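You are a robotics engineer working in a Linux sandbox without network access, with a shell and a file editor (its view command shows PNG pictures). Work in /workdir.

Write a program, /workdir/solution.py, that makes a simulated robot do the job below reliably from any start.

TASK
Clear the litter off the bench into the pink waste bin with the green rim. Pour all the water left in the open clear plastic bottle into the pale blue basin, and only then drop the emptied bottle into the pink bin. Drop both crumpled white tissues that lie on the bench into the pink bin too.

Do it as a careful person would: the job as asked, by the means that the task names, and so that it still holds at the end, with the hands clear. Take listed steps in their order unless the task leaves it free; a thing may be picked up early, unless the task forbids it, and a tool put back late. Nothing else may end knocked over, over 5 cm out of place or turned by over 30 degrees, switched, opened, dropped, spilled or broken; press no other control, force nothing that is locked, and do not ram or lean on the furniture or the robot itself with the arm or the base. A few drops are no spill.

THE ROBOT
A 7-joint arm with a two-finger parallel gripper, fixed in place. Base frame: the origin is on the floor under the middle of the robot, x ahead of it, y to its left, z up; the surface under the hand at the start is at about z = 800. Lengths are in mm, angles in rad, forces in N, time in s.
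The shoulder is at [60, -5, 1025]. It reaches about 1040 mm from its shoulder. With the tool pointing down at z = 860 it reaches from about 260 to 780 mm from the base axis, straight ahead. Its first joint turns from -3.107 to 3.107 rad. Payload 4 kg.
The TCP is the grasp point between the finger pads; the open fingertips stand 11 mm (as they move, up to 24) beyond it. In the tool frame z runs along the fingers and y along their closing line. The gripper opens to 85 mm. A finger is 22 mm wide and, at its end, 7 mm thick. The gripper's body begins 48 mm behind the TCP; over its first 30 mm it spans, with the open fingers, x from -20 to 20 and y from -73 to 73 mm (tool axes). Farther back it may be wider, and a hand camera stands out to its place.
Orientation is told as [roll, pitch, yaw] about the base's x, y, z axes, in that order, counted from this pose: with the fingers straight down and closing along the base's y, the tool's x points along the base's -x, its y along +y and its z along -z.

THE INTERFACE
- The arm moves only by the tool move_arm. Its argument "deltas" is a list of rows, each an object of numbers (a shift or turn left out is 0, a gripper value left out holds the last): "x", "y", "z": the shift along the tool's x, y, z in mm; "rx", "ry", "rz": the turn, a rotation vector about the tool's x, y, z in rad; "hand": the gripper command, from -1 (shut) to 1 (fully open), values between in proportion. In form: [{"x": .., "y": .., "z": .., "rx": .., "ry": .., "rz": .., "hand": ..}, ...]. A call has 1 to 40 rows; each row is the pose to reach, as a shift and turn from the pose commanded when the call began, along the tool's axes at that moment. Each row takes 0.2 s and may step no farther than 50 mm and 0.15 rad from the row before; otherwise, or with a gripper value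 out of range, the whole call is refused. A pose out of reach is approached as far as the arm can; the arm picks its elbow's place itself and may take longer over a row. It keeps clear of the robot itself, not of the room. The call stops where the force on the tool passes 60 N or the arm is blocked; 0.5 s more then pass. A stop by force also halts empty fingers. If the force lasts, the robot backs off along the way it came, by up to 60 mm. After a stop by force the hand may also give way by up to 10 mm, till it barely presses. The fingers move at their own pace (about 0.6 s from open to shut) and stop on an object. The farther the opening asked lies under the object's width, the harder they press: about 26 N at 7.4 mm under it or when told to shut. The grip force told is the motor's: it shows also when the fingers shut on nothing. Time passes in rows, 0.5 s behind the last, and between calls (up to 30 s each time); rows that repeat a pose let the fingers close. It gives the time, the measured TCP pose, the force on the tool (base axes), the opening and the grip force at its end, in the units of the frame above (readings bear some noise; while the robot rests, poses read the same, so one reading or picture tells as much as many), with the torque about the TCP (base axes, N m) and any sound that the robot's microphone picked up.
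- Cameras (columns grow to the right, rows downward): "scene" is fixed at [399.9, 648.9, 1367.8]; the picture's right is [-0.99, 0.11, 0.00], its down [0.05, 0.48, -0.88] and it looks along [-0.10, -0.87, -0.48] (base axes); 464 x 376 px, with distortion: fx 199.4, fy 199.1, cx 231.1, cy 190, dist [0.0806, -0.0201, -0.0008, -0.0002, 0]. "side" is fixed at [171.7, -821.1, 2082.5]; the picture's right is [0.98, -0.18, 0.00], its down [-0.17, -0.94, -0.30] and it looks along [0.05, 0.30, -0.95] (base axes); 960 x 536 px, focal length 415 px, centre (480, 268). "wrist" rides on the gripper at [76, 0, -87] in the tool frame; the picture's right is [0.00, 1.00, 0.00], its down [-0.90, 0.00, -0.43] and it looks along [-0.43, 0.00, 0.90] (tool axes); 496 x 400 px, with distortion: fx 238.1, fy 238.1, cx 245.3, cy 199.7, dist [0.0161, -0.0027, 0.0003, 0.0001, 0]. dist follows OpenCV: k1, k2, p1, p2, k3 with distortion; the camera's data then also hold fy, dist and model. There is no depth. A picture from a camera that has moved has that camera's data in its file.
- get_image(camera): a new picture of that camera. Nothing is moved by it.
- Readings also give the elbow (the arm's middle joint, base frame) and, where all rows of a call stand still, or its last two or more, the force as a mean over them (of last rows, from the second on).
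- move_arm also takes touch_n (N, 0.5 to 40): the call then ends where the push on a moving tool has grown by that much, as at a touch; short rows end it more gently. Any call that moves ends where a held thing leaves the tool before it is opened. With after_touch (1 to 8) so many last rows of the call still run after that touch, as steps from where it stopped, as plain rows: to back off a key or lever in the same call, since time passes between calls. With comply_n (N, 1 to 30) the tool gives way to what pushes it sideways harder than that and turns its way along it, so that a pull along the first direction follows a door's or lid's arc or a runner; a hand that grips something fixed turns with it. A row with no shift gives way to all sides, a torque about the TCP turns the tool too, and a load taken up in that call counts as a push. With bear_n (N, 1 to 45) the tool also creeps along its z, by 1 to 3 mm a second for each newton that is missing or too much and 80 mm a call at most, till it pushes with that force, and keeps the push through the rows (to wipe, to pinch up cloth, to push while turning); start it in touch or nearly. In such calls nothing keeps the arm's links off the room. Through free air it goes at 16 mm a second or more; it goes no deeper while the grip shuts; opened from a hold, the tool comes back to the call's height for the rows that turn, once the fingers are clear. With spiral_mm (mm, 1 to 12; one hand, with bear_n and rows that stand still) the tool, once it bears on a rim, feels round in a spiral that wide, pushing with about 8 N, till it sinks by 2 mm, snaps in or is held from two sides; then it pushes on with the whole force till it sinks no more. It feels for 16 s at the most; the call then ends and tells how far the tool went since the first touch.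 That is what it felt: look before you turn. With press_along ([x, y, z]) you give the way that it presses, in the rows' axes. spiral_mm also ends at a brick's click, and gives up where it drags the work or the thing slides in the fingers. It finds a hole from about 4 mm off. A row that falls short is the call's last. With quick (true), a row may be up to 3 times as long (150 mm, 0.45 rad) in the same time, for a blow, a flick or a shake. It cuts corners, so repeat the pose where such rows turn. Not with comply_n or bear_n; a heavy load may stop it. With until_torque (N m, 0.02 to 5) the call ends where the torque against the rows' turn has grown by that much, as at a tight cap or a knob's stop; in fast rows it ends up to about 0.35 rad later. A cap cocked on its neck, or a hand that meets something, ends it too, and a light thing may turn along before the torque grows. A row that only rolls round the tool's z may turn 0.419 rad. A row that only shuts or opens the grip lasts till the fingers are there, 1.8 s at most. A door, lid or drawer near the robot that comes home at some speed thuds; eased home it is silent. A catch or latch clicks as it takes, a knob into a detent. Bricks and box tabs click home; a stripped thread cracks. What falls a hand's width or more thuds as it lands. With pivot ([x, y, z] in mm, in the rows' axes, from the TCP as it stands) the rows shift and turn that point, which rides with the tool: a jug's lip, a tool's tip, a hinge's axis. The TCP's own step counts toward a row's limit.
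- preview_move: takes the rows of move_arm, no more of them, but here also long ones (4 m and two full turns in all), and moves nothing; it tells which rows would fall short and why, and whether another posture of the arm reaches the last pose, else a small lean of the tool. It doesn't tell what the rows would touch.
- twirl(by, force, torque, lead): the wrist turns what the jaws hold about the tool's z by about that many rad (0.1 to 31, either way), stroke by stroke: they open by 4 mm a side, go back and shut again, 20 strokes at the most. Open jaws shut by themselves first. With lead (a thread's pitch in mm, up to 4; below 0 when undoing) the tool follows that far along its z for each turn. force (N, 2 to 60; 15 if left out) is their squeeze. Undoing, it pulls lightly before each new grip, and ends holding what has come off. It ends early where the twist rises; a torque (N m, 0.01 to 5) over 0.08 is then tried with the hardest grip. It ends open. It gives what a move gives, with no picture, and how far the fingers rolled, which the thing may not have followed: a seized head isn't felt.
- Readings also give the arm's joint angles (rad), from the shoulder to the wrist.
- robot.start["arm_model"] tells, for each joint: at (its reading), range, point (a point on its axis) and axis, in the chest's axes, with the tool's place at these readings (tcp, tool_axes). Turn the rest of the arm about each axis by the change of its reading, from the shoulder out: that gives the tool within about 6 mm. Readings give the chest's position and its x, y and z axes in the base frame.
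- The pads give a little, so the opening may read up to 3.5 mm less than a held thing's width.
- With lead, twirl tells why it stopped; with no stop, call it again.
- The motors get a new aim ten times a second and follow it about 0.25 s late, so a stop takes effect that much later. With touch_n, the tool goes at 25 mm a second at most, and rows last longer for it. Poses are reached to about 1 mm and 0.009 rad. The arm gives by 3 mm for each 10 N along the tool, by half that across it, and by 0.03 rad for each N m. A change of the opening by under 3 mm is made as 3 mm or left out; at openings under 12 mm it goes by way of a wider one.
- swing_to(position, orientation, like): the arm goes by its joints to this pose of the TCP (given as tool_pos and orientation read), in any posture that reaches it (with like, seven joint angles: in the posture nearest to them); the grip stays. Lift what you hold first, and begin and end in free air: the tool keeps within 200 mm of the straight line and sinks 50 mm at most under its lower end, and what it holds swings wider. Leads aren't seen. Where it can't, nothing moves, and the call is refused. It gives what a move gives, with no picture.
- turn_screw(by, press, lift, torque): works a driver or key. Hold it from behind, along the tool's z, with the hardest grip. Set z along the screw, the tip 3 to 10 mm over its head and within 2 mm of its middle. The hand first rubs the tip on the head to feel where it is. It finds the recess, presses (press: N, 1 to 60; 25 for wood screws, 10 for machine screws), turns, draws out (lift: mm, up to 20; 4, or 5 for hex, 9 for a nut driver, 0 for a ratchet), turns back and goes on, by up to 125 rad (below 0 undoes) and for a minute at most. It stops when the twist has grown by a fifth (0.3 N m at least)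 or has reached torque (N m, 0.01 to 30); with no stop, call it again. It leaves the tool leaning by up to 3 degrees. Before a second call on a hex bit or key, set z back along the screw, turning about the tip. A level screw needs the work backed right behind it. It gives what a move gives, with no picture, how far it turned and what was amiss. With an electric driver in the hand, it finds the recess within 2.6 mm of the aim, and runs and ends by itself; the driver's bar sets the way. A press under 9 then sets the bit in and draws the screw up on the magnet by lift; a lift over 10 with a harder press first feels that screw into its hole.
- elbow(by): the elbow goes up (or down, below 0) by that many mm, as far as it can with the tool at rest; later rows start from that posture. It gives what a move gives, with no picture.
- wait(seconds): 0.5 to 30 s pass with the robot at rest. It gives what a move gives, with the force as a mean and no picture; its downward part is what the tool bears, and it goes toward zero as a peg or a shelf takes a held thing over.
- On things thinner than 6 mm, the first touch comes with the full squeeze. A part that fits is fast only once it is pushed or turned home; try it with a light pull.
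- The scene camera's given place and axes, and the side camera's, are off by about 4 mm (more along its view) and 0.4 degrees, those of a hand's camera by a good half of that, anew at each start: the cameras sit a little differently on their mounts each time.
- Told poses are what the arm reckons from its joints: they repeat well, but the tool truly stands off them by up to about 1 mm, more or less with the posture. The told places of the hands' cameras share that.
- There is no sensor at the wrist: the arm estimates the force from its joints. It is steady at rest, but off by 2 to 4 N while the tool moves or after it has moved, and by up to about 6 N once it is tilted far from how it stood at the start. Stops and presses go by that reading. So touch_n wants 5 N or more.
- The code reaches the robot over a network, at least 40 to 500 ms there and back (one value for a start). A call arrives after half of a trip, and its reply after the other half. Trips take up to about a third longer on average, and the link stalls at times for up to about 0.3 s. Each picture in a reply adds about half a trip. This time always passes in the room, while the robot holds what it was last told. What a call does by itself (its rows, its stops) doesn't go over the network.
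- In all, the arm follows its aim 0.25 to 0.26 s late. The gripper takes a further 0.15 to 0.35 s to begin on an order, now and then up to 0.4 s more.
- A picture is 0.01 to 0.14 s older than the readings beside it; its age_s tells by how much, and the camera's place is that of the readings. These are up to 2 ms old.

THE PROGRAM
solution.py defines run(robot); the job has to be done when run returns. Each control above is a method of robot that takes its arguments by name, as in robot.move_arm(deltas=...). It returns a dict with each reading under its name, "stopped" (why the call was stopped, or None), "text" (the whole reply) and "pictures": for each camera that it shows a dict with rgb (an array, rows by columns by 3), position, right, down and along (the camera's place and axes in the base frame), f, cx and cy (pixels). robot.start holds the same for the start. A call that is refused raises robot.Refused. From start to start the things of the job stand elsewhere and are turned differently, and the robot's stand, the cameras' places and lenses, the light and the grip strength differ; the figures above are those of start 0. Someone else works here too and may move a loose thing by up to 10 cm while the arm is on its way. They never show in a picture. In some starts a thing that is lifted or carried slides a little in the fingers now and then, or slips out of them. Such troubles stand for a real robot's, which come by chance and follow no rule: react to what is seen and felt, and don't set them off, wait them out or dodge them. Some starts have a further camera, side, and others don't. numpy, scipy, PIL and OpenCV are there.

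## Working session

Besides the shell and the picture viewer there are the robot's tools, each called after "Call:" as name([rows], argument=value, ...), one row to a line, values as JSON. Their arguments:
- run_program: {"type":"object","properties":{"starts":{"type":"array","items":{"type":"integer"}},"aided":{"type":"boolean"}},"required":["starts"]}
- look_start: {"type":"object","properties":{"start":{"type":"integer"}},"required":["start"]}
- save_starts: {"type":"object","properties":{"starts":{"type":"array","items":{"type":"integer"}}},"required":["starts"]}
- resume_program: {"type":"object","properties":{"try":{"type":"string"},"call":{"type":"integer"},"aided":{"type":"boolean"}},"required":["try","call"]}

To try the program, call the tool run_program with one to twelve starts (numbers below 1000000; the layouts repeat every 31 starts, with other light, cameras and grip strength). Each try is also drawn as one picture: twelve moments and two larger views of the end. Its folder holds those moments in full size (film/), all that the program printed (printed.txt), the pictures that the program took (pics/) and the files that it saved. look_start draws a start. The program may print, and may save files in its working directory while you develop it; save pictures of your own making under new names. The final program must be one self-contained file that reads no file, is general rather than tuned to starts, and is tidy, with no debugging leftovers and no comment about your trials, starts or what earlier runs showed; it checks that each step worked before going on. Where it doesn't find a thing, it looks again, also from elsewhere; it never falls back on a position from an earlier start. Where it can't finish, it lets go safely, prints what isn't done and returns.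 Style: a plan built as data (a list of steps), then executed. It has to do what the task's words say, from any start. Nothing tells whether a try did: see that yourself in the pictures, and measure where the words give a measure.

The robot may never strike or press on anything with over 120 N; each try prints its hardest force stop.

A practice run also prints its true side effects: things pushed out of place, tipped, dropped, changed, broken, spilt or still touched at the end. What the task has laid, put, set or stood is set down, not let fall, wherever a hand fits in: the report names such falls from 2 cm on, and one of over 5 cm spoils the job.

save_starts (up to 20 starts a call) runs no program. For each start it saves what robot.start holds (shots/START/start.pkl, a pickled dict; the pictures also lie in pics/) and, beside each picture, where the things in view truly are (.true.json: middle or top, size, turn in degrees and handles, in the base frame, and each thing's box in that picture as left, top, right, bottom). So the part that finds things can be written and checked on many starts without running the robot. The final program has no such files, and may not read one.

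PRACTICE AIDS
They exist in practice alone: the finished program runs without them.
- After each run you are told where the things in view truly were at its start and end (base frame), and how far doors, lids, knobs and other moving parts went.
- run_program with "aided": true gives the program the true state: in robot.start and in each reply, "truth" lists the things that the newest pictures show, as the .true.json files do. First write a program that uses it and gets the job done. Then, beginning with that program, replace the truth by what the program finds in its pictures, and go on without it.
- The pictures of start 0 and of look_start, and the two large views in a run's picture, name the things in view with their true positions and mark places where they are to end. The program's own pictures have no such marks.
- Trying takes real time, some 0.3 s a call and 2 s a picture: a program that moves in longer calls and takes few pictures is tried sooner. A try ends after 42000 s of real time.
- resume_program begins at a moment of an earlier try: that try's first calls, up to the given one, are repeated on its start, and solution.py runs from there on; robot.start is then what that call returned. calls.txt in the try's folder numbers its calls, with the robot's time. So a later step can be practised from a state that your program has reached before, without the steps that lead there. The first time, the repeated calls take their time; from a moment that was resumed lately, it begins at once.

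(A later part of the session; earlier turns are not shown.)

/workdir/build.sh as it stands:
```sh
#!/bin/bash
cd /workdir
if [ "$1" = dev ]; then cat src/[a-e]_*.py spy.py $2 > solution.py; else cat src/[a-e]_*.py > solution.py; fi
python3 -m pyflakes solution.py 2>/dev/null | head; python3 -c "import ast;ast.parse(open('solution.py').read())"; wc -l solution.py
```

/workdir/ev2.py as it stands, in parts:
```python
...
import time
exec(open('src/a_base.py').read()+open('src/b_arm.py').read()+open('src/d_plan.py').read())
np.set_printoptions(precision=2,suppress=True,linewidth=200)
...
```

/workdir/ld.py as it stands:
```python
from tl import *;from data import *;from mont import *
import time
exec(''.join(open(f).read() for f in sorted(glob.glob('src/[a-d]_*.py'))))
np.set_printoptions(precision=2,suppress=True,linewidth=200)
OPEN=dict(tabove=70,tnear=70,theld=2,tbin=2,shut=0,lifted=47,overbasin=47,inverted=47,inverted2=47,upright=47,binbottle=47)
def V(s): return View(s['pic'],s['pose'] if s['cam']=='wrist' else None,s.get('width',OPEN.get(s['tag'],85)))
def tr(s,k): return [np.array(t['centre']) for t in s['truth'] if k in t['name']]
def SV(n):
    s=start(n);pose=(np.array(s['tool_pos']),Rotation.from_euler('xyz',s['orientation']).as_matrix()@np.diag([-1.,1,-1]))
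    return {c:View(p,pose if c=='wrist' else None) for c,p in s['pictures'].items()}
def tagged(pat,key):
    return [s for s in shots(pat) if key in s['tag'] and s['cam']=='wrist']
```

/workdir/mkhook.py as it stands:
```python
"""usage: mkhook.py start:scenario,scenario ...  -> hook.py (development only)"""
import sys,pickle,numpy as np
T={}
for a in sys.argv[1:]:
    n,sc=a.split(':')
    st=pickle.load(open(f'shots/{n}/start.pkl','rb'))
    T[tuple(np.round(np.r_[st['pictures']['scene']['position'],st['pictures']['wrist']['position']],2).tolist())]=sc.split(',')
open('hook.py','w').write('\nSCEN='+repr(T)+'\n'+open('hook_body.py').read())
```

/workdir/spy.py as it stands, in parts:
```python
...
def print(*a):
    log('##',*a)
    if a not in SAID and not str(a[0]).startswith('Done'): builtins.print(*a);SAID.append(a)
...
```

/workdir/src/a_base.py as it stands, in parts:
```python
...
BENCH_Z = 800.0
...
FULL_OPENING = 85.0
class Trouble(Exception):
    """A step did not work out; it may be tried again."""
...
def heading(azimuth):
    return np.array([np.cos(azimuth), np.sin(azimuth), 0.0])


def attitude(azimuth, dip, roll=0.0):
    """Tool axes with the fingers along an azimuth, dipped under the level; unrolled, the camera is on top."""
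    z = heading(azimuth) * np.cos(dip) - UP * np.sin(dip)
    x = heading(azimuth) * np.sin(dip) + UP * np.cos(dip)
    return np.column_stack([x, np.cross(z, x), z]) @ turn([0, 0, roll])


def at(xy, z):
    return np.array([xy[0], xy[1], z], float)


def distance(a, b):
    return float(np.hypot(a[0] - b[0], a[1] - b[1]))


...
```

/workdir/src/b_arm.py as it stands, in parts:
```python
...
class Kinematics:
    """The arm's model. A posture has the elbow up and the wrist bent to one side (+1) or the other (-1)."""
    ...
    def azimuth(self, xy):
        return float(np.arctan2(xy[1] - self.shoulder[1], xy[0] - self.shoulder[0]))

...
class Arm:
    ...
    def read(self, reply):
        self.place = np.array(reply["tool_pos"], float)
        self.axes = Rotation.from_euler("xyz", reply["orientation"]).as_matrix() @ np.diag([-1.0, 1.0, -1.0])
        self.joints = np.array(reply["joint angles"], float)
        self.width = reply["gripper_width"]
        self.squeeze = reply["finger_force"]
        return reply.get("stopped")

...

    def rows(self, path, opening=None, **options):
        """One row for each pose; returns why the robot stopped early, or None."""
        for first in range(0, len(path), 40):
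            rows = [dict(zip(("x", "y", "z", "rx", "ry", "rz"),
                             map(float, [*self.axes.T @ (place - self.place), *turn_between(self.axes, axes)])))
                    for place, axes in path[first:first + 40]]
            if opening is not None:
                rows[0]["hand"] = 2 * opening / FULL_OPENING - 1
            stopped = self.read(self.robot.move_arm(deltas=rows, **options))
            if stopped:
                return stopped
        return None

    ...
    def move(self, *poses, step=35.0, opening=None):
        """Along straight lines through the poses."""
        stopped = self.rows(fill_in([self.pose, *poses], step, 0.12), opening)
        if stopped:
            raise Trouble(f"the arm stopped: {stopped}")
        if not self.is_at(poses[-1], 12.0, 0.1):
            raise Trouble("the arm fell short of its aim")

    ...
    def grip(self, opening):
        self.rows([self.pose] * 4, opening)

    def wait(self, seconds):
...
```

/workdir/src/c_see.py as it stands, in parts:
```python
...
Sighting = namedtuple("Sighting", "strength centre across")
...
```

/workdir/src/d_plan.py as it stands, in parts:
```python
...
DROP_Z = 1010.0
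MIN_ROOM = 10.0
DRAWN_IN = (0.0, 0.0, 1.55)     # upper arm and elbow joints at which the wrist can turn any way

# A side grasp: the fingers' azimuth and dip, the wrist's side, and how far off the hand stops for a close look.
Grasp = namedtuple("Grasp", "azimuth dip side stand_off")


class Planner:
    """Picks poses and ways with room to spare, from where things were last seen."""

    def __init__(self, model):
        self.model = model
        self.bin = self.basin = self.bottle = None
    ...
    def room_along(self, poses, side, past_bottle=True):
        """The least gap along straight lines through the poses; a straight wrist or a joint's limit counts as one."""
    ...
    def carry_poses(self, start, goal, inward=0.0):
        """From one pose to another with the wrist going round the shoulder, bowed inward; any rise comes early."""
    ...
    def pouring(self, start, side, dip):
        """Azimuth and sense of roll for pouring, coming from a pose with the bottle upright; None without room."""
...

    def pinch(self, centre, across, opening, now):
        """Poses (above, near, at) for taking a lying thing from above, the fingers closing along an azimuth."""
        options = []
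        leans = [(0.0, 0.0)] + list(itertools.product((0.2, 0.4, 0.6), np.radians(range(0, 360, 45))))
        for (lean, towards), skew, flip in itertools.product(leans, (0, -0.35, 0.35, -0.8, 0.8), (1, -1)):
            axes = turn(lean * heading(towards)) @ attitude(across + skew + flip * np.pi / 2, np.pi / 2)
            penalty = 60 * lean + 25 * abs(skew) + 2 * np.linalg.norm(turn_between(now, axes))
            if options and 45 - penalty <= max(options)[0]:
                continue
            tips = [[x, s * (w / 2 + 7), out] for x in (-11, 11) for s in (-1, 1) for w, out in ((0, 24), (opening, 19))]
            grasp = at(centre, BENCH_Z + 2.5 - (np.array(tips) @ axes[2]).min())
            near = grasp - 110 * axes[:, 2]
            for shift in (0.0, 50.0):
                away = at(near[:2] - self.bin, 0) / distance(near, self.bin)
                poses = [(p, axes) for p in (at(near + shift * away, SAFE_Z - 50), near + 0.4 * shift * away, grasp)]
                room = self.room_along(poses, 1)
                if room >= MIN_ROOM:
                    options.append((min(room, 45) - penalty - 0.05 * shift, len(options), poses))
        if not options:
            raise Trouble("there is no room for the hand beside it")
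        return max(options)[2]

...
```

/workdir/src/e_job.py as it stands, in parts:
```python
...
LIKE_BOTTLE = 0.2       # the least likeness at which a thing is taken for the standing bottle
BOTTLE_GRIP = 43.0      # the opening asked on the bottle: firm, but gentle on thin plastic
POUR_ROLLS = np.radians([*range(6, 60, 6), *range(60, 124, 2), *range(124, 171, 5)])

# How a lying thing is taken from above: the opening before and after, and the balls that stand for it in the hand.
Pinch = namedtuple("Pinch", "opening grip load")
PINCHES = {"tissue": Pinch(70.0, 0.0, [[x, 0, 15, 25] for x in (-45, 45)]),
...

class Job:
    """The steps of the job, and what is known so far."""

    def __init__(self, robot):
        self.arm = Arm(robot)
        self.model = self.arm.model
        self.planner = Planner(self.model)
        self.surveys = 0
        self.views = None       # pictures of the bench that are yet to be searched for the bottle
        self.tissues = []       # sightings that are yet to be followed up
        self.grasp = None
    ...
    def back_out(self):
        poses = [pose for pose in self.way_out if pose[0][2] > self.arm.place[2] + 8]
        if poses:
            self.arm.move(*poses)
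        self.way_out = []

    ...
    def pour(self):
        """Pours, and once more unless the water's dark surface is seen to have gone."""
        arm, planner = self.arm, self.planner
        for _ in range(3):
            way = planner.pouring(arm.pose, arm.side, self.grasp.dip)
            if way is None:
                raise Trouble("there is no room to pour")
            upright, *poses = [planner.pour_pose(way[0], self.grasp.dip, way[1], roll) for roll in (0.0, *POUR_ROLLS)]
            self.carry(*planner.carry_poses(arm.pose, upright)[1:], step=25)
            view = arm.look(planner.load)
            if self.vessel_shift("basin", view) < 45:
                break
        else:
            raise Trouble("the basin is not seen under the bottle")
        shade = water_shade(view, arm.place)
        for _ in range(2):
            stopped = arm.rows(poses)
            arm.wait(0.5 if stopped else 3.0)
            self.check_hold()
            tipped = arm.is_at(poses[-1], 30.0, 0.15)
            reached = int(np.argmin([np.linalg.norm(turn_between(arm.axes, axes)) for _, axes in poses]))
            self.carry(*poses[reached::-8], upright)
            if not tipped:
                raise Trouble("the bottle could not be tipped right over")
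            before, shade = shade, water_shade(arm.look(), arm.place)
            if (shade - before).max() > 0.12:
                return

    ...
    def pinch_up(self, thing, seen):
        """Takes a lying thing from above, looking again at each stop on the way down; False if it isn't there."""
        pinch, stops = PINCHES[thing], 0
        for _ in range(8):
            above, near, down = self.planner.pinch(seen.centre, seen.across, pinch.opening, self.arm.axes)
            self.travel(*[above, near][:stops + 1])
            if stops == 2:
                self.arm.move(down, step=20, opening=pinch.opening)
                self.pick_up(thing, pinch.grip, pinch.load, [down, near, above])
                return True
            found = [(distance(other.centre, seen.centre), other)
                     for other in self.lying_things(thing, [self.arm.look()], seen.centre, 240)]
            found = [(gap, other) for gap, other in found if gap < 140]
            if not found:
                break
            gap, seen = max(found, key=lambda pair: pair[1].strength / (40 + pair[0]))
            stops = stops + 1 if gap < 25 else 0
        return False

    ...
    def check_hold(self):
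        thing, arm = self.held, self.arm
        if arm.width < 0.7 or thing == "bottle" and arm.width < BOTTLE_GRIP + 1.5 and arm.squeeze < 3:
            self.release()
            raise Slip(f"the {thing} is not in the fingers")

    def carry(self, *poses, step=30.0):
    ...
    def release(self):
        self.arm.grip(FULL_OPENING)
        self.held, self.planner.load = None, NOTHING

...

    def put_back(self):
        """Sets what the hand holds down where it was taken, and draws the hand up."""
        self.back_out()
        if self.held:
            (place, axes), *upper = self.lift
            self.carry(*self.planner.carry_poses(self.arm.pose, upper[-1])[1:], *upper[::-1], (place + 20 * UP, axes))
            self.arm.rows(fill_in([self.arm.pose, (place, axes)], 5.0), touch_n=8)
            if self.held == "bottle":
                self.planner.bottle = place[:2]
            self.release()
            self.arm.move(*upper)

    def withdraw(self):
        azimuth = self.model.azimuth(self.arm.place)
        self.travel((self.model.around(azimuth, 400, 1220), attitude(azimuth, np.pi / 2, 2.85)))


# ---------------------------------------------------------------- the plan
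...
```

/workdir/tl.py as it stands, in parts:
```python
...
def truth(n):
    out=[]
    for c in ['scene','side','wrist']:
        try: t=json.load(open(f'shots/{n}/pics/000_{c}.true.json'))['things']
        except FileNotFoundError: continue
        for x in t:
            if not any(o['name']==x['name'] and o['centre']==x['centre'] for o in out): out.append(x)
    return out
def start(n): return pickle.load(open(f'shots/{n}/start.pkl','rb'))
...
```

```bash
cd /workdir; grep -n "" runs/012_start112/out.txt | sed -n '/put_back/,$p' | cut -c1-215 | head -62
```

```text
65:57 put_back/carry/carry/move 108.3 [ 105. -474.  893.] [-2.06  0.82  0.08  2.31  1.32 -1.28 -0.02] 45.6 11.9  
66:58 put_back 109.5 [ 104. -474.  892.] [-2.06  0.82  0.08  2.31  1.33 -1.28 -0.03] 45.6 10.6 stopped in row 3: the force on the tool changed by as much as was asked; the commanded pose now lies on the row's line, 
67:## STOPPED put_back stopped in row 3: the force on the tool changed by as much as was asked; the commanded pose now lies on the row's line, as far along as the tool got
68:59 put_back/release/grip 111.6 [ 104. -474.  892.] [-2.05  0.81  0.08  2.31  1.33 -1.27 -0.04] 85.2 0.0  
69:60 put_back/move 113.5 [ 105. -473. 1071.] [-2.03  0.29  0.1   2.21  1.59 -1.18 -0.69] 85.2 0.1  
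70:61 take_tissue/search_tissues/search_bench/survey/travel/move 114.9 [ 104. -473. 1149.] [-2.01  0.13  0.12  2.07  1.71 -1.19 -1.  ] 85.2 0.1  
71:62 take_tissue/search_tissues/search_bench/survey/travel/swing 118.5 [  66. -661. 1230.] [-1.59  0.18  0.08  1.78  1.14 -0.24 -1.61] 85.2 0.1  
72:63 take_tissue/search_tissues/search_bench/survey/travel/swing 122.1 [ 177. -613. 1185.] [-1.17  0.23  0.04  1.49  0.57  0.7  -2.24] 85.2 0.0  
73:64 take_tissue/search_tissues/search_bench/survey/travel/swing 125.7 [ 374. -293. 1150.] [-0.74  0.28  0.02  1.19 -0.01  1.67 -2.84] 85.2 0.0  
74:65 take_tissue/search_tissues/search_bench/survey/travel/move 126.5 [ 374. -295. 1131.] [-0.74  0.28  0.02  1.25 -0.01  1.61 -2.85] 85.2 0.1  
75:## MOVED empty water bottle [434.0, -451.0, 1182.0] [-12.0, -497.0, 825.0] 90
76:## MOVED pink waste bin [433.0, -451.0, 929.0] [245.0, -437.0, 910.0] 78
77:67 take_tissue/search_tissues/search_bench/survey/travel/move 127.8 [ 374. -295. 1150.] [-0.74  0.28  0.03  1.19 -0.01  1.67 -2.84] 85.2 0.1  
78:68 take_tissue/search_tissues/search_bench/survey/travel/swing 129.8 [ 210. -403. 1150.] [-1.17  0.28  0.07  1.19 -0.02  1.68 -2.83] 85.2 0.0  
79:69 take_tissue/search_tissues/search_bench/survey/travel/move 130.7 [ 210. -403. 1130.] [-1.16  0.27  0.07  1.26 -0.02  1.6  -2.84] 85.2 0.1  
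80:71 take_tissue/search_tissues/search_bench/survey/travel/move 132.0 [ 210. -403. 1149.] [-1.16  0.28  0.08  1.2  -0.02  1.66 -2.83] 85.2 0.1  
81:72 take_tissue/search_tissues/search_bench/survey/travel/swing 134.0 [  14. -428. 1150.] [-1.64  0.28  0.07  1.19 -0.02  1.67 -2.83] 85.2 0.1  
82:73 take_tissue/search_tissues/search_bench/survey/travel/move 134.9 [  16. -426. 1130.] [-1.62  0.28  0.07  1.26 -0.02  1.61 -2.83] 85.2 0.0  
83:    find_rim take_tissue/search_tissues/search_bench/sight_vessel bin [ 292.1  -419.89] 0.18 err 50
84:    find_rim take_tissue/search_tissues/search_bench/sight_vessel basin [ 138.1  -773.89] 0.42 err 3
85:    find_lying take_tissue/search_tissues/lying_things [127 [ 258. -253.] err 4]
86:75 take_tissue/follow_sightings/pinch_up/travel/move 137.1 [  15. -427. 1149.] [-1.62  0.28  0.08  1.19 -0.02  1.67 -2.83] 85.2 0.0  
87:76 take_tissue/follow_sightings/pinch_up/travel/swing 150.7 [ 258. -253. 1150.] [-1.07  0.02 -0.17  1.5   0.    1.61  1.58] 85.2 0.1  
88:77 take_tissue/follow_sightings/pinch_up/travel/move 151.8 [ 258. -253. 1100.] [-1.06  0.03 -0.16  1.66  0.01  1.46  1.58] 85.2 0.0  
89:    find_lying take_tissue/follow_sightings/pinch_up/lying_things [167 [ 263. -247.] err 3]
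90:79 take_tissue/follow_sightings/pinch_up/travel/move 153.8 [ 263. -247.  936.] [-1.03  0.18 -0.16  2.06  0.03  0.91  1.64] 85.2 0.1  
91:    find_lying take_tissue/follow_sightings/pinch_up/lying_things [239 [ 268. -249.] err 8]
92:81 take_tissue/follow_sightings/pinch_up/travel/move 155.0 [ 256. -234.  936.] [-1.02  0.14 -0.15  2.1   0.03  0.9   1.57] 85.2 0.0  
93:82 take_tissue/follow_sightings/pinch_up/move 156.8 [ 268. -249.  826.] [-0.99  0.43 -0.15  2.21  0.12  0.52  1.48] 70.0 0.1  
94:83 take_tissue/follow_sightings/pinch_up/pick_up/grip 159.1 [ 268. -249.  826.] [-0.99  0.42 -0.15  2.21  0.12  0.52  1.48] 2.0 30.3  
95:84 take_tissue/follow_sightings/pinch_up/pick_up/carry/carry/move 162.8 [ 238. -211. 1101.] [-1.03 -0.08 -0.14  1.76 -0.01  1.46  1.61] 2.0 30.9  
96:85 drop_in_bin/lower_into_bin/carry/carry/move 166.7 [ 431. -450. 1174.] [-0.94  0.63 -0.03  0.58 -0.08  1.8   0.54] 2.0 31.0  
97:    find_rim drop_in_bin/lower_into_bin/vessel_shift/sight_vessel bin [ 344.1  -395.89] 0.04 err 107
98:    find_rim drop_in_bin/lower_into_bin/vessel_shift/sight_vessel bin [ 284.1  -415.89] 0.18 err 44
99:89 drop_in_bin/lower_into_bin/carry/carry/move 170.8 [ 284. -416. 1174.] [-1.12  0.28  0.04  1.14 -0.11  1.58  0.58] 2.0 30.3  
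100:    find_rim drop_in_bin/lower_into_bin/vessel_shift/sight_vessel bin [ 258.1  -425.89] 0.11 err 17
101:    find_rim drop_in_bin/lower_into_bin/vessel_shift/sight_vessel bin [ 282.1  -389.89] 0.26 err 60
102:93 drop_in_bin/lower_into_bin/carry/carry/move 174.8 [ 281. -390. 1175.] [-1.1   0.21  0.03  1.22 -0.1   1.56  0.59] 2.0 30.8  
103:    find_rim drop_in_bin/lower_into_bin/vessel_shift/sight_vessel bin [ 256.1  -419.89] 0.12 err 20
104:    find_rim drop_in_bin/lower_into_bin/vessel_shift/sight_vessel bin [ 284.1  -387.89] 0.26 err 63
105:97 drop_in_bin/lower_into_bin/carry/carry/move 177.7 [ 287. -387. 1020.] [-1.09  0.25  0.03  1.67 -0.13  1.07  0.65] 2.0 30.9  
106:98 drop_in_bin/release/grip 181.0 [ 287. -387. 1021.] [-1.09  0.25  0.03  1.67 -0.13  1.07  0.65] 85.2 0.0  
107:99 drop_in_bin/back_out/move 182.7 [ 282. -389. 1165.] [-1.07  0.22  0.06  1.24 -0.11  1.55  0.6 ] 85.2 0.0  
108:## MOVED pink waste bin [245.0, -437.0, 910.0] [232.0, -453.0, 911.0] 78
109:## MOVED tissue [[260.0, -249.0, 812.0], [-51.0, -552.0, 812.0]] [286.0, -310.0, 811.0]
110:    bin_contents drop_in_bin 4396.0
111:101 take_tissue/search_tissues/search_bench/survey/travel/swing 193.8 [ 253. -428. 1150.] [-1.14  0.38  0.02  1.04 -0.01  1.71 -2.84] 85.2 0.1  
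112:102 take_tissue/search_tissues/search_bench/survey/travel/move 194.7 [ 253. -428. 1130.] [-1.13  0.38  0.03  1.12 -0.01  1.65 -2.84] 85.2 0.0  
113:104 take_tissue/search_tissues/search_bench/survey/travel/move 195.9 [ 253. -428. 1150.] [-1.13  0.38  0.03  1.04 -0.01  1.71 -2.84] 85.2 0.1  
114:105 take_tissue/search_tissues/search_bench/survey/travel/swing 197.8 [  80. -470. 1150.] [-1.49  0.39  0.07  1.04 -0.03  1.72 -2.82] 85.2 0.0  
115:106 take_tissue/search_tissues/search_bench/survey/travel/move 198.7 [  80. -469. 1130.] [-1.48  0.38  0.08  1.11 -0.03  1.65 -2.83] 85.2 0.0  
116:108 take_tissue/search_tissues/search_bench/survey/travel/move 199.9 [  81. -468. 1150.] [-1.48  0.38  0.09  1.04 -0.03  1.71 -2.83] 85.2 0.1  
117:109 take_tissue/search_tissues/search_bench/survey/travel/swing 201.9 [ -96. -443. 1150.] [-1.87  0.39  0.08  1.04 -0.04  1.72 -2.82] 85.2 0.1  
118:110 take_tissue/search_tissues/search_bench/survey/travel/move 202.8 [ -95. -443. 1130.] [-1.85  0.38  0.09  1.12 -0.03  1.64 -2.82] 85.2 0.2  
119:    find_rim take_tissue/search_tissues/search_bench/sight_vessel bin [ 266.1  -377.89] 0.19 err 82
120:    find_rim take_tissue/search_tissues/search_bench/sight_vessel basin [ 134.1  -777.89] 0.38 err 6
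121:    find_lying take_tissue/search_tissues/lying_things 
122:## drop the second tissue into the bin: no tissue is in sight
123:112 take_tissue/search_tissues/search_bench/survey/travel/move 205.0 [ -94. -444. 1151.] [-1.85  0.38  0.1   1.04 -0.03  1.71 -2.82] 85.2 0.1  
124:113 take_tissue/search_tissues/search_bench/survey/travel/swing 208.6 [ 346. -280. 1150.] [-0.77  0.21  0.01  1.29  0.    1.64 -2.85] 85.2 0.1  
125:114 take_tissue/search_tissues/search_bench/survey/travel/move 209.5 [ 345. -281. 1130.] [-0.77  0.2   0.01  1.36 -0.01  1.58 -2.84] 85.2 0.1  
126:116 take_tissue/search_tissues/search_bench/survey/travel/move 210.8 [ 345. -281. 1150.] [-0.77  0.2   0.02  1.29 -0.01  1.64 -2.84] 85.2 0.1  
```

View /workdir/runs/012_start112/film.png

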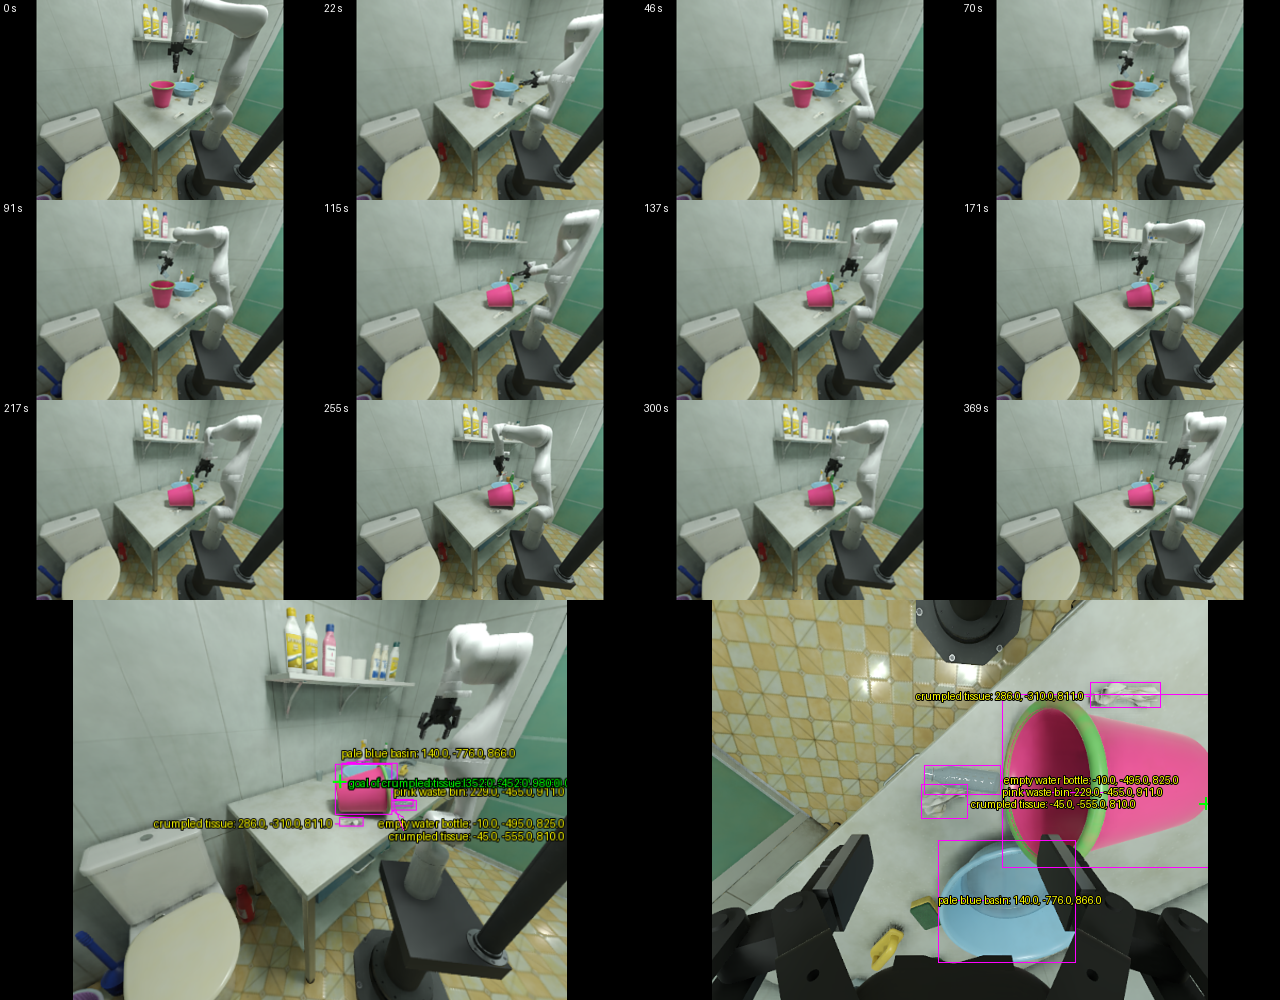

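```bash
cd /workdir && python3 - <<'EOF'
p='/workdir/src/e_job.py'; s=open(p).read()
old=s[s.index('    def put_back'):s.index('    def withdraw')]
new='''    def put_back(self):
        """Sets what the hand holds down where it was taken, and draws the hand up."""
        arm, planner = self.arm, self.planner
        self.back_out()
        if not self.held:
            return
        top, axes = self.lift[-1]
        way = planner.carry_poses(arm.pose, (at(top, max(top[2], arm.place[2])), axes)) + self.lift[::-1]
        if planner.room_along(way, arm.side) < 0:
            raise Trouble("there is no free way back")
        self.carry(*way[1:], step=20)
        if self.held == "bottle":
            planner.bottle = arm.place[:2]
        self.release()
        arm.move(*self.lift[1:])

'''
open(p,'w').write(s.replace(old,new))
EOF
cat > ev6.py <<'EOF'
from ld import *
import sys
st=start(0);M=Kinematics(st);P=Planner(M);rng=np.random.default_rng(0)
now=attitude(-1,np.pi/2,2.85);t0=time.time();n=0
for name,ds in (('bin',(115,130,145,160,180)),('basin',(170,185,200,220))):
  for d in ds:
    ok=[];k=0
    while len(ok)<16:
        T=truth(int(rng.integers(31)));G=lambda k:np.array([x for x in T if k in x['name']][0]['centre'][:2],float)
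        P.bin,P.basin=G('bin'),G('basin');c=getattr(P,name);p=c+d*heading(M.azimuth(c)+np.pi+rng.uniform(-1.4,1.4))[:2]
        if distance(p,P.basin if name=='bin' else P.bin)<230: continue
        try: P.pinch(p,rng.uniform(0,6.3),70,now);ok.append(1)
        except Trouble: ok.append(0)
        n+=1
    print(name,d,np.mean(ok),flush=True)
print((time.time()-t0)/n)
EOF
python3 ev6.py
```

```text
bin 115 0.0
bin 130 1.0
bin 145 1.0
bin 160 1.0
bin 180 1.0
basin 170 0.0
basin 185 0.0
basin 200 0.6875
basin 220 0.875
0.39656253821320003
```

```bash
cd /workdir && cp src/d_plan.py v/d_plan_old.py && python3 - <<'EOF'
p='/workdir/src/d_plan.py'; s=open(p).read()
s=s.replace("itertools.product((0.2, 0.4, 0.6), np.radians(range(0, 360, 45)))","itertools.product((0.2, 0.4, 0.55, 0.7), np.radians(range(0, 360, 30)))")
s=s.replace("(0, -0.35, 0.35, -0.8, 0.8), (1, -1))","(0, -0.35, 0.35, -0.8, 0.8, -1.3, 1.3), (1, -1))")
open(p,'w').write(s)
EOF
python3 ev6.py; python3 - <<'EOF'
from ld import *
P=Planner(Kinematics(start(0)));now=attitude(-1,np.pi/2,2.85)
for b,ba,p,a in (((482,-373),(213,-722),(456,-536),-119),((464,-423),(133,-793),(303,-633),94),((482,-406),(172,-818),(448,-567),0)):
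    P.bin,P.basin=np.array(b,float),np.array(ba,float);o=[]
    for a in np.arange(0,3.1,.4):
        try: P.pinch(np.array(p,float),a,85,now);o.append(1)
        except Trouble: o.append(0)
    print(o)
EOF
```

```text
bin 115 0.8125
bin 130 1.0
bin 145 1.0
bin 160 1.0
bin 180 1.0
basin 170 0.0
basin 185 0.3125
basin 200 0.8125
basin 220 0.875
0.963920071721077
[0, 0, 0, 0, 0, 0, 0, 0]
[1, 1, 1, 1, 1, 1, 1, 1]
[1, 1, 1, 1, 1, 1, 1, 1]
```

```bash
cd /workdir && python3 - <<'EOF'
p='/workdir/src/d_plan.py'; s=open(p).read()
def rep(old,new):
    global s
    assert s.count(old)==1,old
    s=s.replace(old,new)
rep('''Grasp = namedtuple("Grasp", "azimuth dip side stand_off")
''','''Grasp = namedtuple("Grasp", "azimuth dip side stand_off")

# How a lying thing is taken from above: the opening before and after, how far askew the fingers may close on it,
# and the balls that stand for it in the hand.
Pinch = namedtuple("Pinch", "opening grip skews load")
PINCHES = {"tissue": Pinch(70.0, 0.0, (0, -0.35, 0.35, -0.8, 0.8, -1.3, 1.3), [[x, 0, 15, 25] for x in (-45, 45)]),
           "bottle": Pinch(FULL_OPENING, BOTTLE_GRIP, (0, -0.3, 0.3), [[x, 0, 0, 25] for x in (-65, -22, 22, 65)])}
''')
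rep('''MIN_ROOM = 10.0
''','''MIN_ROOM = 10.0
BOTTLE_GRIP = 43.0      # the opening asked on the bottle: firm, but gentle on thin plastic
''')
rep('''    def pinch(self, centre, across, opening, now):
        """Poses (above, near, at) for taking a lying thing from above, the fingers closing along an azimuth."""
        options = []
''','''    def pinch_poses(self, seen, pinch, now):
        """Poses (above, near, at) for taking a lying thing, as upright and as little turned from now as room allows."""
        options = []
        tips = np.array([[x, side * (opening / 2 + 7), out] for x in (-11, 11) for side in (-1, 1)
                         for opening, out in ((0, 24), (pinch.opening, 19))])
''')
rep("itertools.product(leans, (0, -0.35, 0.35, -0.8, 0.8, -1.3, 1.3), (1, -1))","itertools.product(leans, pinch.skews, (1, -1))")
rep("attitude(across + skew","attitude(seen.across + skew")
rep('''            tips = [[x, s * (w / 2 + 7), out] for x in (-11, 11) for s in (-1, 1) for w, out in ((0, 24), (opening, 19))]
            grasp = at(centre, BENCH_Z + 2.5 - (np.array(tips) @ axes[2]).min())
''','''            grasp = at(seen.centre, BENCH_Z + 2.5 - (tips @ axes[2]).min())
''')
open(p,'w').write(s)
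p='/workdir/src/e_job.py'; s=open(p).read()
rep('''BOTTLE_GRIP = 43.0      # the opening asked on the bottle: firm, but gentle on thin plastic
''','')
a=s.index('\n# How a lying thing'); b=s.index('\n\nclass Job')
s=s[:a]+s[b:]
rep("self.planner.pinch(seen.centre, seen.across, pinch.opening, self.arm.axes)","self.planner.pinch_poses(seen, pinch, self.arm.axes)")
open(p,'w').write(s)
EOF
sed -n 1,14p src/e_job.py
cat > ev6.py <<'EOF'
from ld import *
import sys
st=start(0);M=Kinematics(st);P=Planner(M);rng=np.random.default_rng(0)
now=attitude(-1,np.pi/2,2.85);t0=time.time();n=0
for name,ds in (('basin',(205,225,250)),):
  for d in ds:
    ok=[];k=0
    while len(ok)<30:
        T=truth(int(rng.integers(31)));G=lambda k:np.array([x for x in T if k in x['name']][0]['centre'][:2],float)
        P.bin,P.basin=G('bin'),G('basin');c=getattr(P,name);u=rng.uniform(-1.4,1.4);p=c+d*heading(M.azimuth(c)+np.pi+u)[:2]
        if distance(p,P.basin if name=='bin' else P.bin)<230: continue
        try: P.pinch_poses(Sighting(0,p,rng.uniform(0,6.3)),PINCHES['tissue'],now);ok.append(1)
        except Trouble: ok.append(0);print('  fail',p,round(u,2),'r',round(distance(p,M.shoulder)),'bin',round(distance(p,P.bin)))
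        n+=1
    print(name,d,np.mean(ok),flush=True)
EOF
python3 ev6.py
```

```text
# ---------------------------------------------------------------- the job

LIKE_BOTTLE = 0.2       # the least likeness at which a thing is taken for the standing bottle
POUR_ROLLS = np.radians([*range(6, 60, 6), *range(60, 124, 2), *range(124, 171, 5)])


class Job:
    """The steps of the job, and what is known so far."""

    def __init__(self, robot):
        self.arm = Arm(robot)
        self.model = self.arm.model
  fail [ 334.61 -711.55] -1.35 r 763 bin 279
  fail [ 410.43 -710.1 ] -1.39 r 792 bin 457
  fail [ 380.59 -734.1 ] -1.31 r 801 bin 387
  fail [ 409.24 -533.27] -0.98 r 637 bin 289
  fail [ -26.73 -704.52] 1.24 r 710 bin 574
basin 205 0.8333333333333334
  fail [ 713.51 -177.74] -1.21 r 677 bin 281
basin 225 0.9666666666666667
basin 250 1.0
```

```bash
cd /workdir && python3 - <<'EOF'
def edit(p,*pairs):
    s=open(p).read()
    for old,new in pairs:
        assert s.count(old)==1,old
        s=s.replace(old,new)
    open(p,'w').write(s)
edit('src/b_arm.py',('''        self.rows([self.pose] * 4, opening)
''','''        """Sets the opening and waits for the fingers, once more if that was cut short."""
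        if self.rows([self.pose] * 4, opening):
            self.rows([self.pose] * 4, opening)
'''),('''    def rows(self, path, opening=None, **options):''','''    def rows(self, path, opening=None):'''),
('move_arm(deltas=rows, **options)','move_arm(deltas=rows)'))
edit('src/e_job.py',('''        self.check_hold()
        self.carry(*lift[1:], step=20)
''','''        self.check_hold()
        self.way_out = lift[1:]
        self.carry(*lift[1:], step=20)
'''),('''        arm, planner = self.arm, self.planner
        for _ in range(3):
            way = planner.pouring(''','''        arm, planner = self.arm, self.planner
        self.back_out()
        for _ in range(3):
            way = planner.pouring('''))
EOF
python3 mkhook.py 112:nobin 113:noside,nobin 114:nobasin 109:dropbottle5 115:noside,droptissue6,dropbottle3 && ./build.sh dev hook.py
```

```text
1147 solution.py
```

Call:
run_program(starts=[112,113,114,109,115], aided=true)

```text
start 112: the program ran to its end; ended at 255 s after 121 calls; force stops 0; side effects: none; picture: runs/013_start112/film.png
truly, at the start (base frame, mm): empty water bottle middle [101.0, -474.0, 879.0], turned 28.0 degrees; pale blue basin middle [140.0, -776.0, 866.0], turned -135.0 degrees; pink waste bin middle [433.0, -451.0, 929.0], turned -174.0 degrees; crumpled tissue middle [260.0, -249.0, 812.0], its own corners [[253.0, -272.0, 805.0], [201.0, -281.0, 823.0], [299.0, -202.0, 819.0], [307.0, -211.0, 800.0]], 26% lying open; crumpled tissue middle [-51.0, -552.0, 812.0], its own corners [[2.0, -536.0, 808.0], [-23.0, -512.0, 816.0], [-107.0, -553.0, 816.0], [-71.0, -608.0, 800.0]], 35% lying open
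truly, at the end (base frame, mm): empty water bottle middle [104.0, -470.0, 879.0], turned 30.0 degrees; pale blue basin middle [140.0, -776.0, 866.0], turned -135.0 degrees; pink waste bin middle [433.0, -451.0, 929.0], turned -174.0 degrees; crumpled tissue middle [432.0, -424.0, 814.0], its own corners [[413.0, -421.0, 810.0], [388.0, -378.0, 815.0], [484.0, -453.0, 810.0], [468.0, -472.0, 804.0]], 25% lying open; crumpled tissue middle [402.0, -450.0, 815.0], its own corners [[443.0, -482.0, 824.0], [446.0, -460.0, 811.0], [375.0, -414.0, 804.0], [355.0, -441.0, 841.0]], 23% lying open
truly, parts that move: green bench drawer slides from 0 (shut) to 330 (open) mm: 0 at the start, 0 to 0 on the way, 0 at the end; blue bench drawer slides from 0 (shut) to 330 (open) mm: 0 at the start, 0 to 0 on the way, 0 at the end; spray bottle trigger turns from 0 (shut) to 20 (open) degrees: -0 at the start, -0 to -0 on the way, -0 at the end
scenario ['nobin']
drop the emptied bottle into the bin: the bin is not seen under the hand
MOVED empty water bottle [435.0, -451.0, 1183.0] [104.0, -470.0, 879.0] 0
Not done: drop the emptied bottle into the bin (the bin is not seen under the hand)

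start 113: the program ran to its end; ended at 242 s after 115 calls; force stops 0; side effects: none; picture: runs/013_start113/film.png
truly, at the start (base frame, mm): empty water bottle middle [209.0, -370.0, 879.0], turned 65.0 degrees; pale blue basin middle [282.0, -694.0, 866.0], turned -36.0 degrees; pink waste bin middle [570.0, -293.0, 929.0], turned -24.0 degrees; crumpled tissue middle [295.0, -214.0, 812.0], its own corners [[288.0, -236.0, 805.0], [236.0, -245.0, 823.0], [335.0, -167.0, 819.0], [343.0, -175.0, 800.0]], 26% lying open; crumpled tissue middle [-15.0, -517.0, 812.0], its own corners [[37.0, -501.0, 808.0], [13.0, -477.0, 816.0], [-72.0, -518.0, 816.0], [-36.0, -572.0, 800.0]], 35% lying open
truly, at the end (base frame, mm): empty water bottle middle [210.0, -372.0, 879.0], turned 63.0 degrees; pale blue basin middle [282.0, -694.0, 866.0], turned -36.0 degrees; pink waste bin middle [570.0, -293.0, 929.0], turned -24.0 degrees; crumpled tissue middle [548.0, -276.0, 818.0], its own corners [[535.0, -287.0, 817.0], [486.0, -281.0, 814.0], [603.0, -255.0, 804.0], [607.0, -280.0, 809.0]], 25% lying open; crumpled tissue middle [582.0, -302.0, 814.0], its own corners [[634.0, -322.0, 815.0], [621.0, -282.0, 827.0], [553.0, -257.0, 820.0], [533.0, -342.0, 805.0]], 40% lying open
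truly, parts that move: spray bottle trigger turns from 0 (shut) to 20 (open) degrees: -0 at the start, -0 to -0 on the way, -0 at the end
scenario ['noside', 'nobin']
drop the emptied bottle into the bin: the bin is not seen under the hand
MOVED empty water bottle [575.0, -290.0, 1183.0] [210.0, -372.0, 879.0] 0
Not done: drop the emptied bottle into the bin (the bin is not seen under the hand)

start 114: the program ran to its end; ended at 234 s after 108 calls; force stops 0; side effects: none; picture: runs/013_start114/film.png
truly, at the start (base frame, mm): empty water bottle middle [105.0, -494.0, 879.0], turned -125.0 degrees; pale blue basin middle [265.0, -768.0, 866.0], turned -47.0 degrees; pink waste bin middle [527.0, -414.0, 929.0], turned 38.0 degrees; crumpled tissue middle [295.0, -284.0, 812.0], its own corners [[288.0, -307.0, 805.0], [236.0, -316.0, 823.0], [335.0, -237.0, 819.0], [343.0, -246.0, 800.0]], 26% lying open; crumpled tissue middle [-15.0, -587.0, 812.0], its own corners [[37.0, -571.0, 808.0], [13.0, -548.0, 816.0], [-72.0, -589.0, 816.0], [-36.0, -643.0, 800.0]], 35% lying open
truly, at the end (base frame, mm): empty water bottle middle [102.0, -495.0, 879.0], turned -121.0 degrees; pale blue basin middle [265.0, -768.0, 866.0], turned -47.0 degrees; pink waste bin middle [527.0, -414.0, 929.0], turned 38.0 degrees; crumpled tissue middle [505.0, -443.0, 814.0], its own corners [[487.0, -458.0, 809.0], [452.0, -434.0, 812.0], [553.0, -414.0, 815.0], [561.0, -427.0, 804.0]], 22% lying open; crumpled tissue middle [568.0, -442.0, 813.0], its own corners [[593.0, -394.0, 804.0], [604.0, -419.0, 823.0], [569.0, -477.0, 833.0], [519.0, -468.0, 804.0]], 26% lying open
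truly, parts that move: green bench drawer slides from 0 (shut) to 330 (open) mm: 0 at the start, 0 to 0 on the way, 0 at the end; blue bench drawer slides from 0 (shut) to 330 (open) mm: 0 at the start, 0 to 0 on the way, 0 at the end; spray bottle trigger turns from 0 (shut) to 20 (open) degrees: -0 at the start, -0 to -0 on the way, -0 at the end
scenario ['nobasin']
pour the bottle's water into the basin: the basin is not seen under the bottle
MOVED empty water bottle [192.0, -863.0, 1079.0] [102.0, -495.0, 879.0] 0
Not done: pour the bottle's water into the basin (the basin is not seen under the bottle)
Not done: drop the emptied bottle into the bin (could not pour the bottle's water into the basin)

start 109: the program ran to its end; ended at 282 s after 125 calls; force stops 0; side effects: none; picture: runs/013_start109/film.png
truly, at the start (base frame, mm): empty water bottle middle [85.0, -346.0, 879.0], turned -175.0 degrees; pale blue basin middle [133.0, -793.0, 866.0], turned -54.0 degrees; pink waste bin middle [464.0, -423.0, 929.0], turned -105.0 degrees; crumpled tissue middle [225.0, -284.0, 812.0], its own corners [[217.0, -307.0, 805.0], [166.0, -316.0, 823.0], [264.0, -237.0, 819.0], [272.0, -246.0, 800.0]], 26% lying open; crumpled tissue middle [-86.0, -587.0, 812.0], its own corners [[-33.0, -571.0, 808.0], [-58.0, -548.0, 816.0], [-142.0, -589.0, 816.0], [-107.0, -643.0, 800.0]], 35% lying open
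truly, at the end (base frame, mm): empty water bottle middle [550.0, -846.0, 825.0], turned 140.0 degrees; pale blue basin middle [133.0, -793.0, 866.0], turned -54.0 degrees; pink waste bin middle [464.0, -423.0, 929.0], turned -105.0 degrees; crumpled tissue middle [439.0, -409.0, 815.0], its own corners [[421.0, -403.0, 806.0], [383.0, -394.0, 820.0], [494.0, -394.0, 824.0], [496.0, -411.0, 804.0]], 17% lying open; crumpled tissue middle [446.0, -449.0, 818.0], its own corners [[487.0, -487.0, 812.0], [488.0, -440.0, 826.0], [423.0, -443.0, 846.0], [392.0, -467.0, 805.0]], 30% lying open
truly, parts that move: blue bench drawer slides from 0 (shut) to 330 (open) mm: 0 at the start, 0 to 0 on the way, 0 at the end; green bench drawer slides from 0 (shut) to 330 (open) mm: 0 at the start, 0 to 0 on the way, 0 at the end; spray bottle trigger turns from 0 (shut) to 20 (open) degrees: -0 at the start, -0 to -0 on the way, -0 at the end
scenario ['dropbottle5']
drop the emptied bottle into the bin: the bottle is not in the fingers
MOVED empty water bottle [40.0, -870.0, 1081.0] [550.0, -846.0, 825.0] 90
drop the emptied bottle into the bin: the bottle is not in sight on the bench
Not done: drop the emptied bottle into the bin (the bottle is not in sight on the bench)

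start 115: the program ran to its end; ended at 307 s after 124 calls; force stops 0; side effects: none; picture: runs/013_start115/film.png
truly, at the start (base frame, mm): empty water bottle middle [196.0, -387.0, 879.0], turned -51.0 degrees; pale blue basin middle [182.0, -816.0, 866.0], turned 136.0 degrees; pink waste bin middle [526.0, -355.0, 929.0], turned -161.0 degrees; crumpled tissue middle [260.0, -249.0, 812.0], its own corners [[253.0, -272.0, 805.0], [201.0, -281.0, 823.0], [299.0, -202.0, 819.0], [307.0, -211.0, 800.0]], 26% lying open; crumpled tissue middle [-51.0, -552.0, 812.0], its own corners [[2.0, -536.0, 808.0], [-23.0, -512.0, 816.0], [-107.0, -553.0, 816.0], [-71.0, -608.0, 800.0]], 35% lying open
truly, at the end (base frame, mm): empty water bottle middle [618.0, -772.0, 824.0], turned -85.0 degrees; pale blue basin middle [182.0, -816.0, 866.0], turned 136.0 degrees; pink waste bin middle [526.0, -355.0, 929.0], turned -161.0 degrees; crumpled tissue middle [505.0, -346.0, 824.0], its own corners [[490.0, -316.0, 823.0], [443.0, -340.0, 839.0], [556.0, -365.0, 846.0], [564.0, -352.0, 811.0]], 23% lying open; crumpled tissue middle [515.0, -368.0, 816.0], its own corners [[558.0, -400.0, 817.0], [561.0, -368.0, 812.0], [487.0, -332.0, 804.0], [461.0, -379.0, 816.0]], 27% lying open
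truly, parts that move: blue bench drawer slides from 0 (shut) to 330 (open) mm: 0 at the start, 0 to 0 on the way, 0 at the end; green bench drawer slides from 0 (shut) to 330 (open) mm: 0 at the start, 0 to 0 on the way, 0 at the end; spray bottle trigger turns from 0 (shut) to 20 (open) degrees: -0 at the start, -0 to -0 on the way, -0 at the end; cream cleaner flip lid turns from 0 (shut) to 150 (open) degrees: -0 at the start, -0 to -0 on the way, -0 at the end
scenario ['noside', 'droptissue6', 'dropbottle3']
drop the emptied bottle into the bin: the bottle is not in the fingers
MOVED empty water bottle [90.0, -893.0, 1077.0] [618.0, -772.0, 824.0] 90
drop the emptied bottle into the bin: the bottle is not in sight on the bench
Not done: drop the emptied bottle into the bin (the bottle is not in sight on the bench)
```

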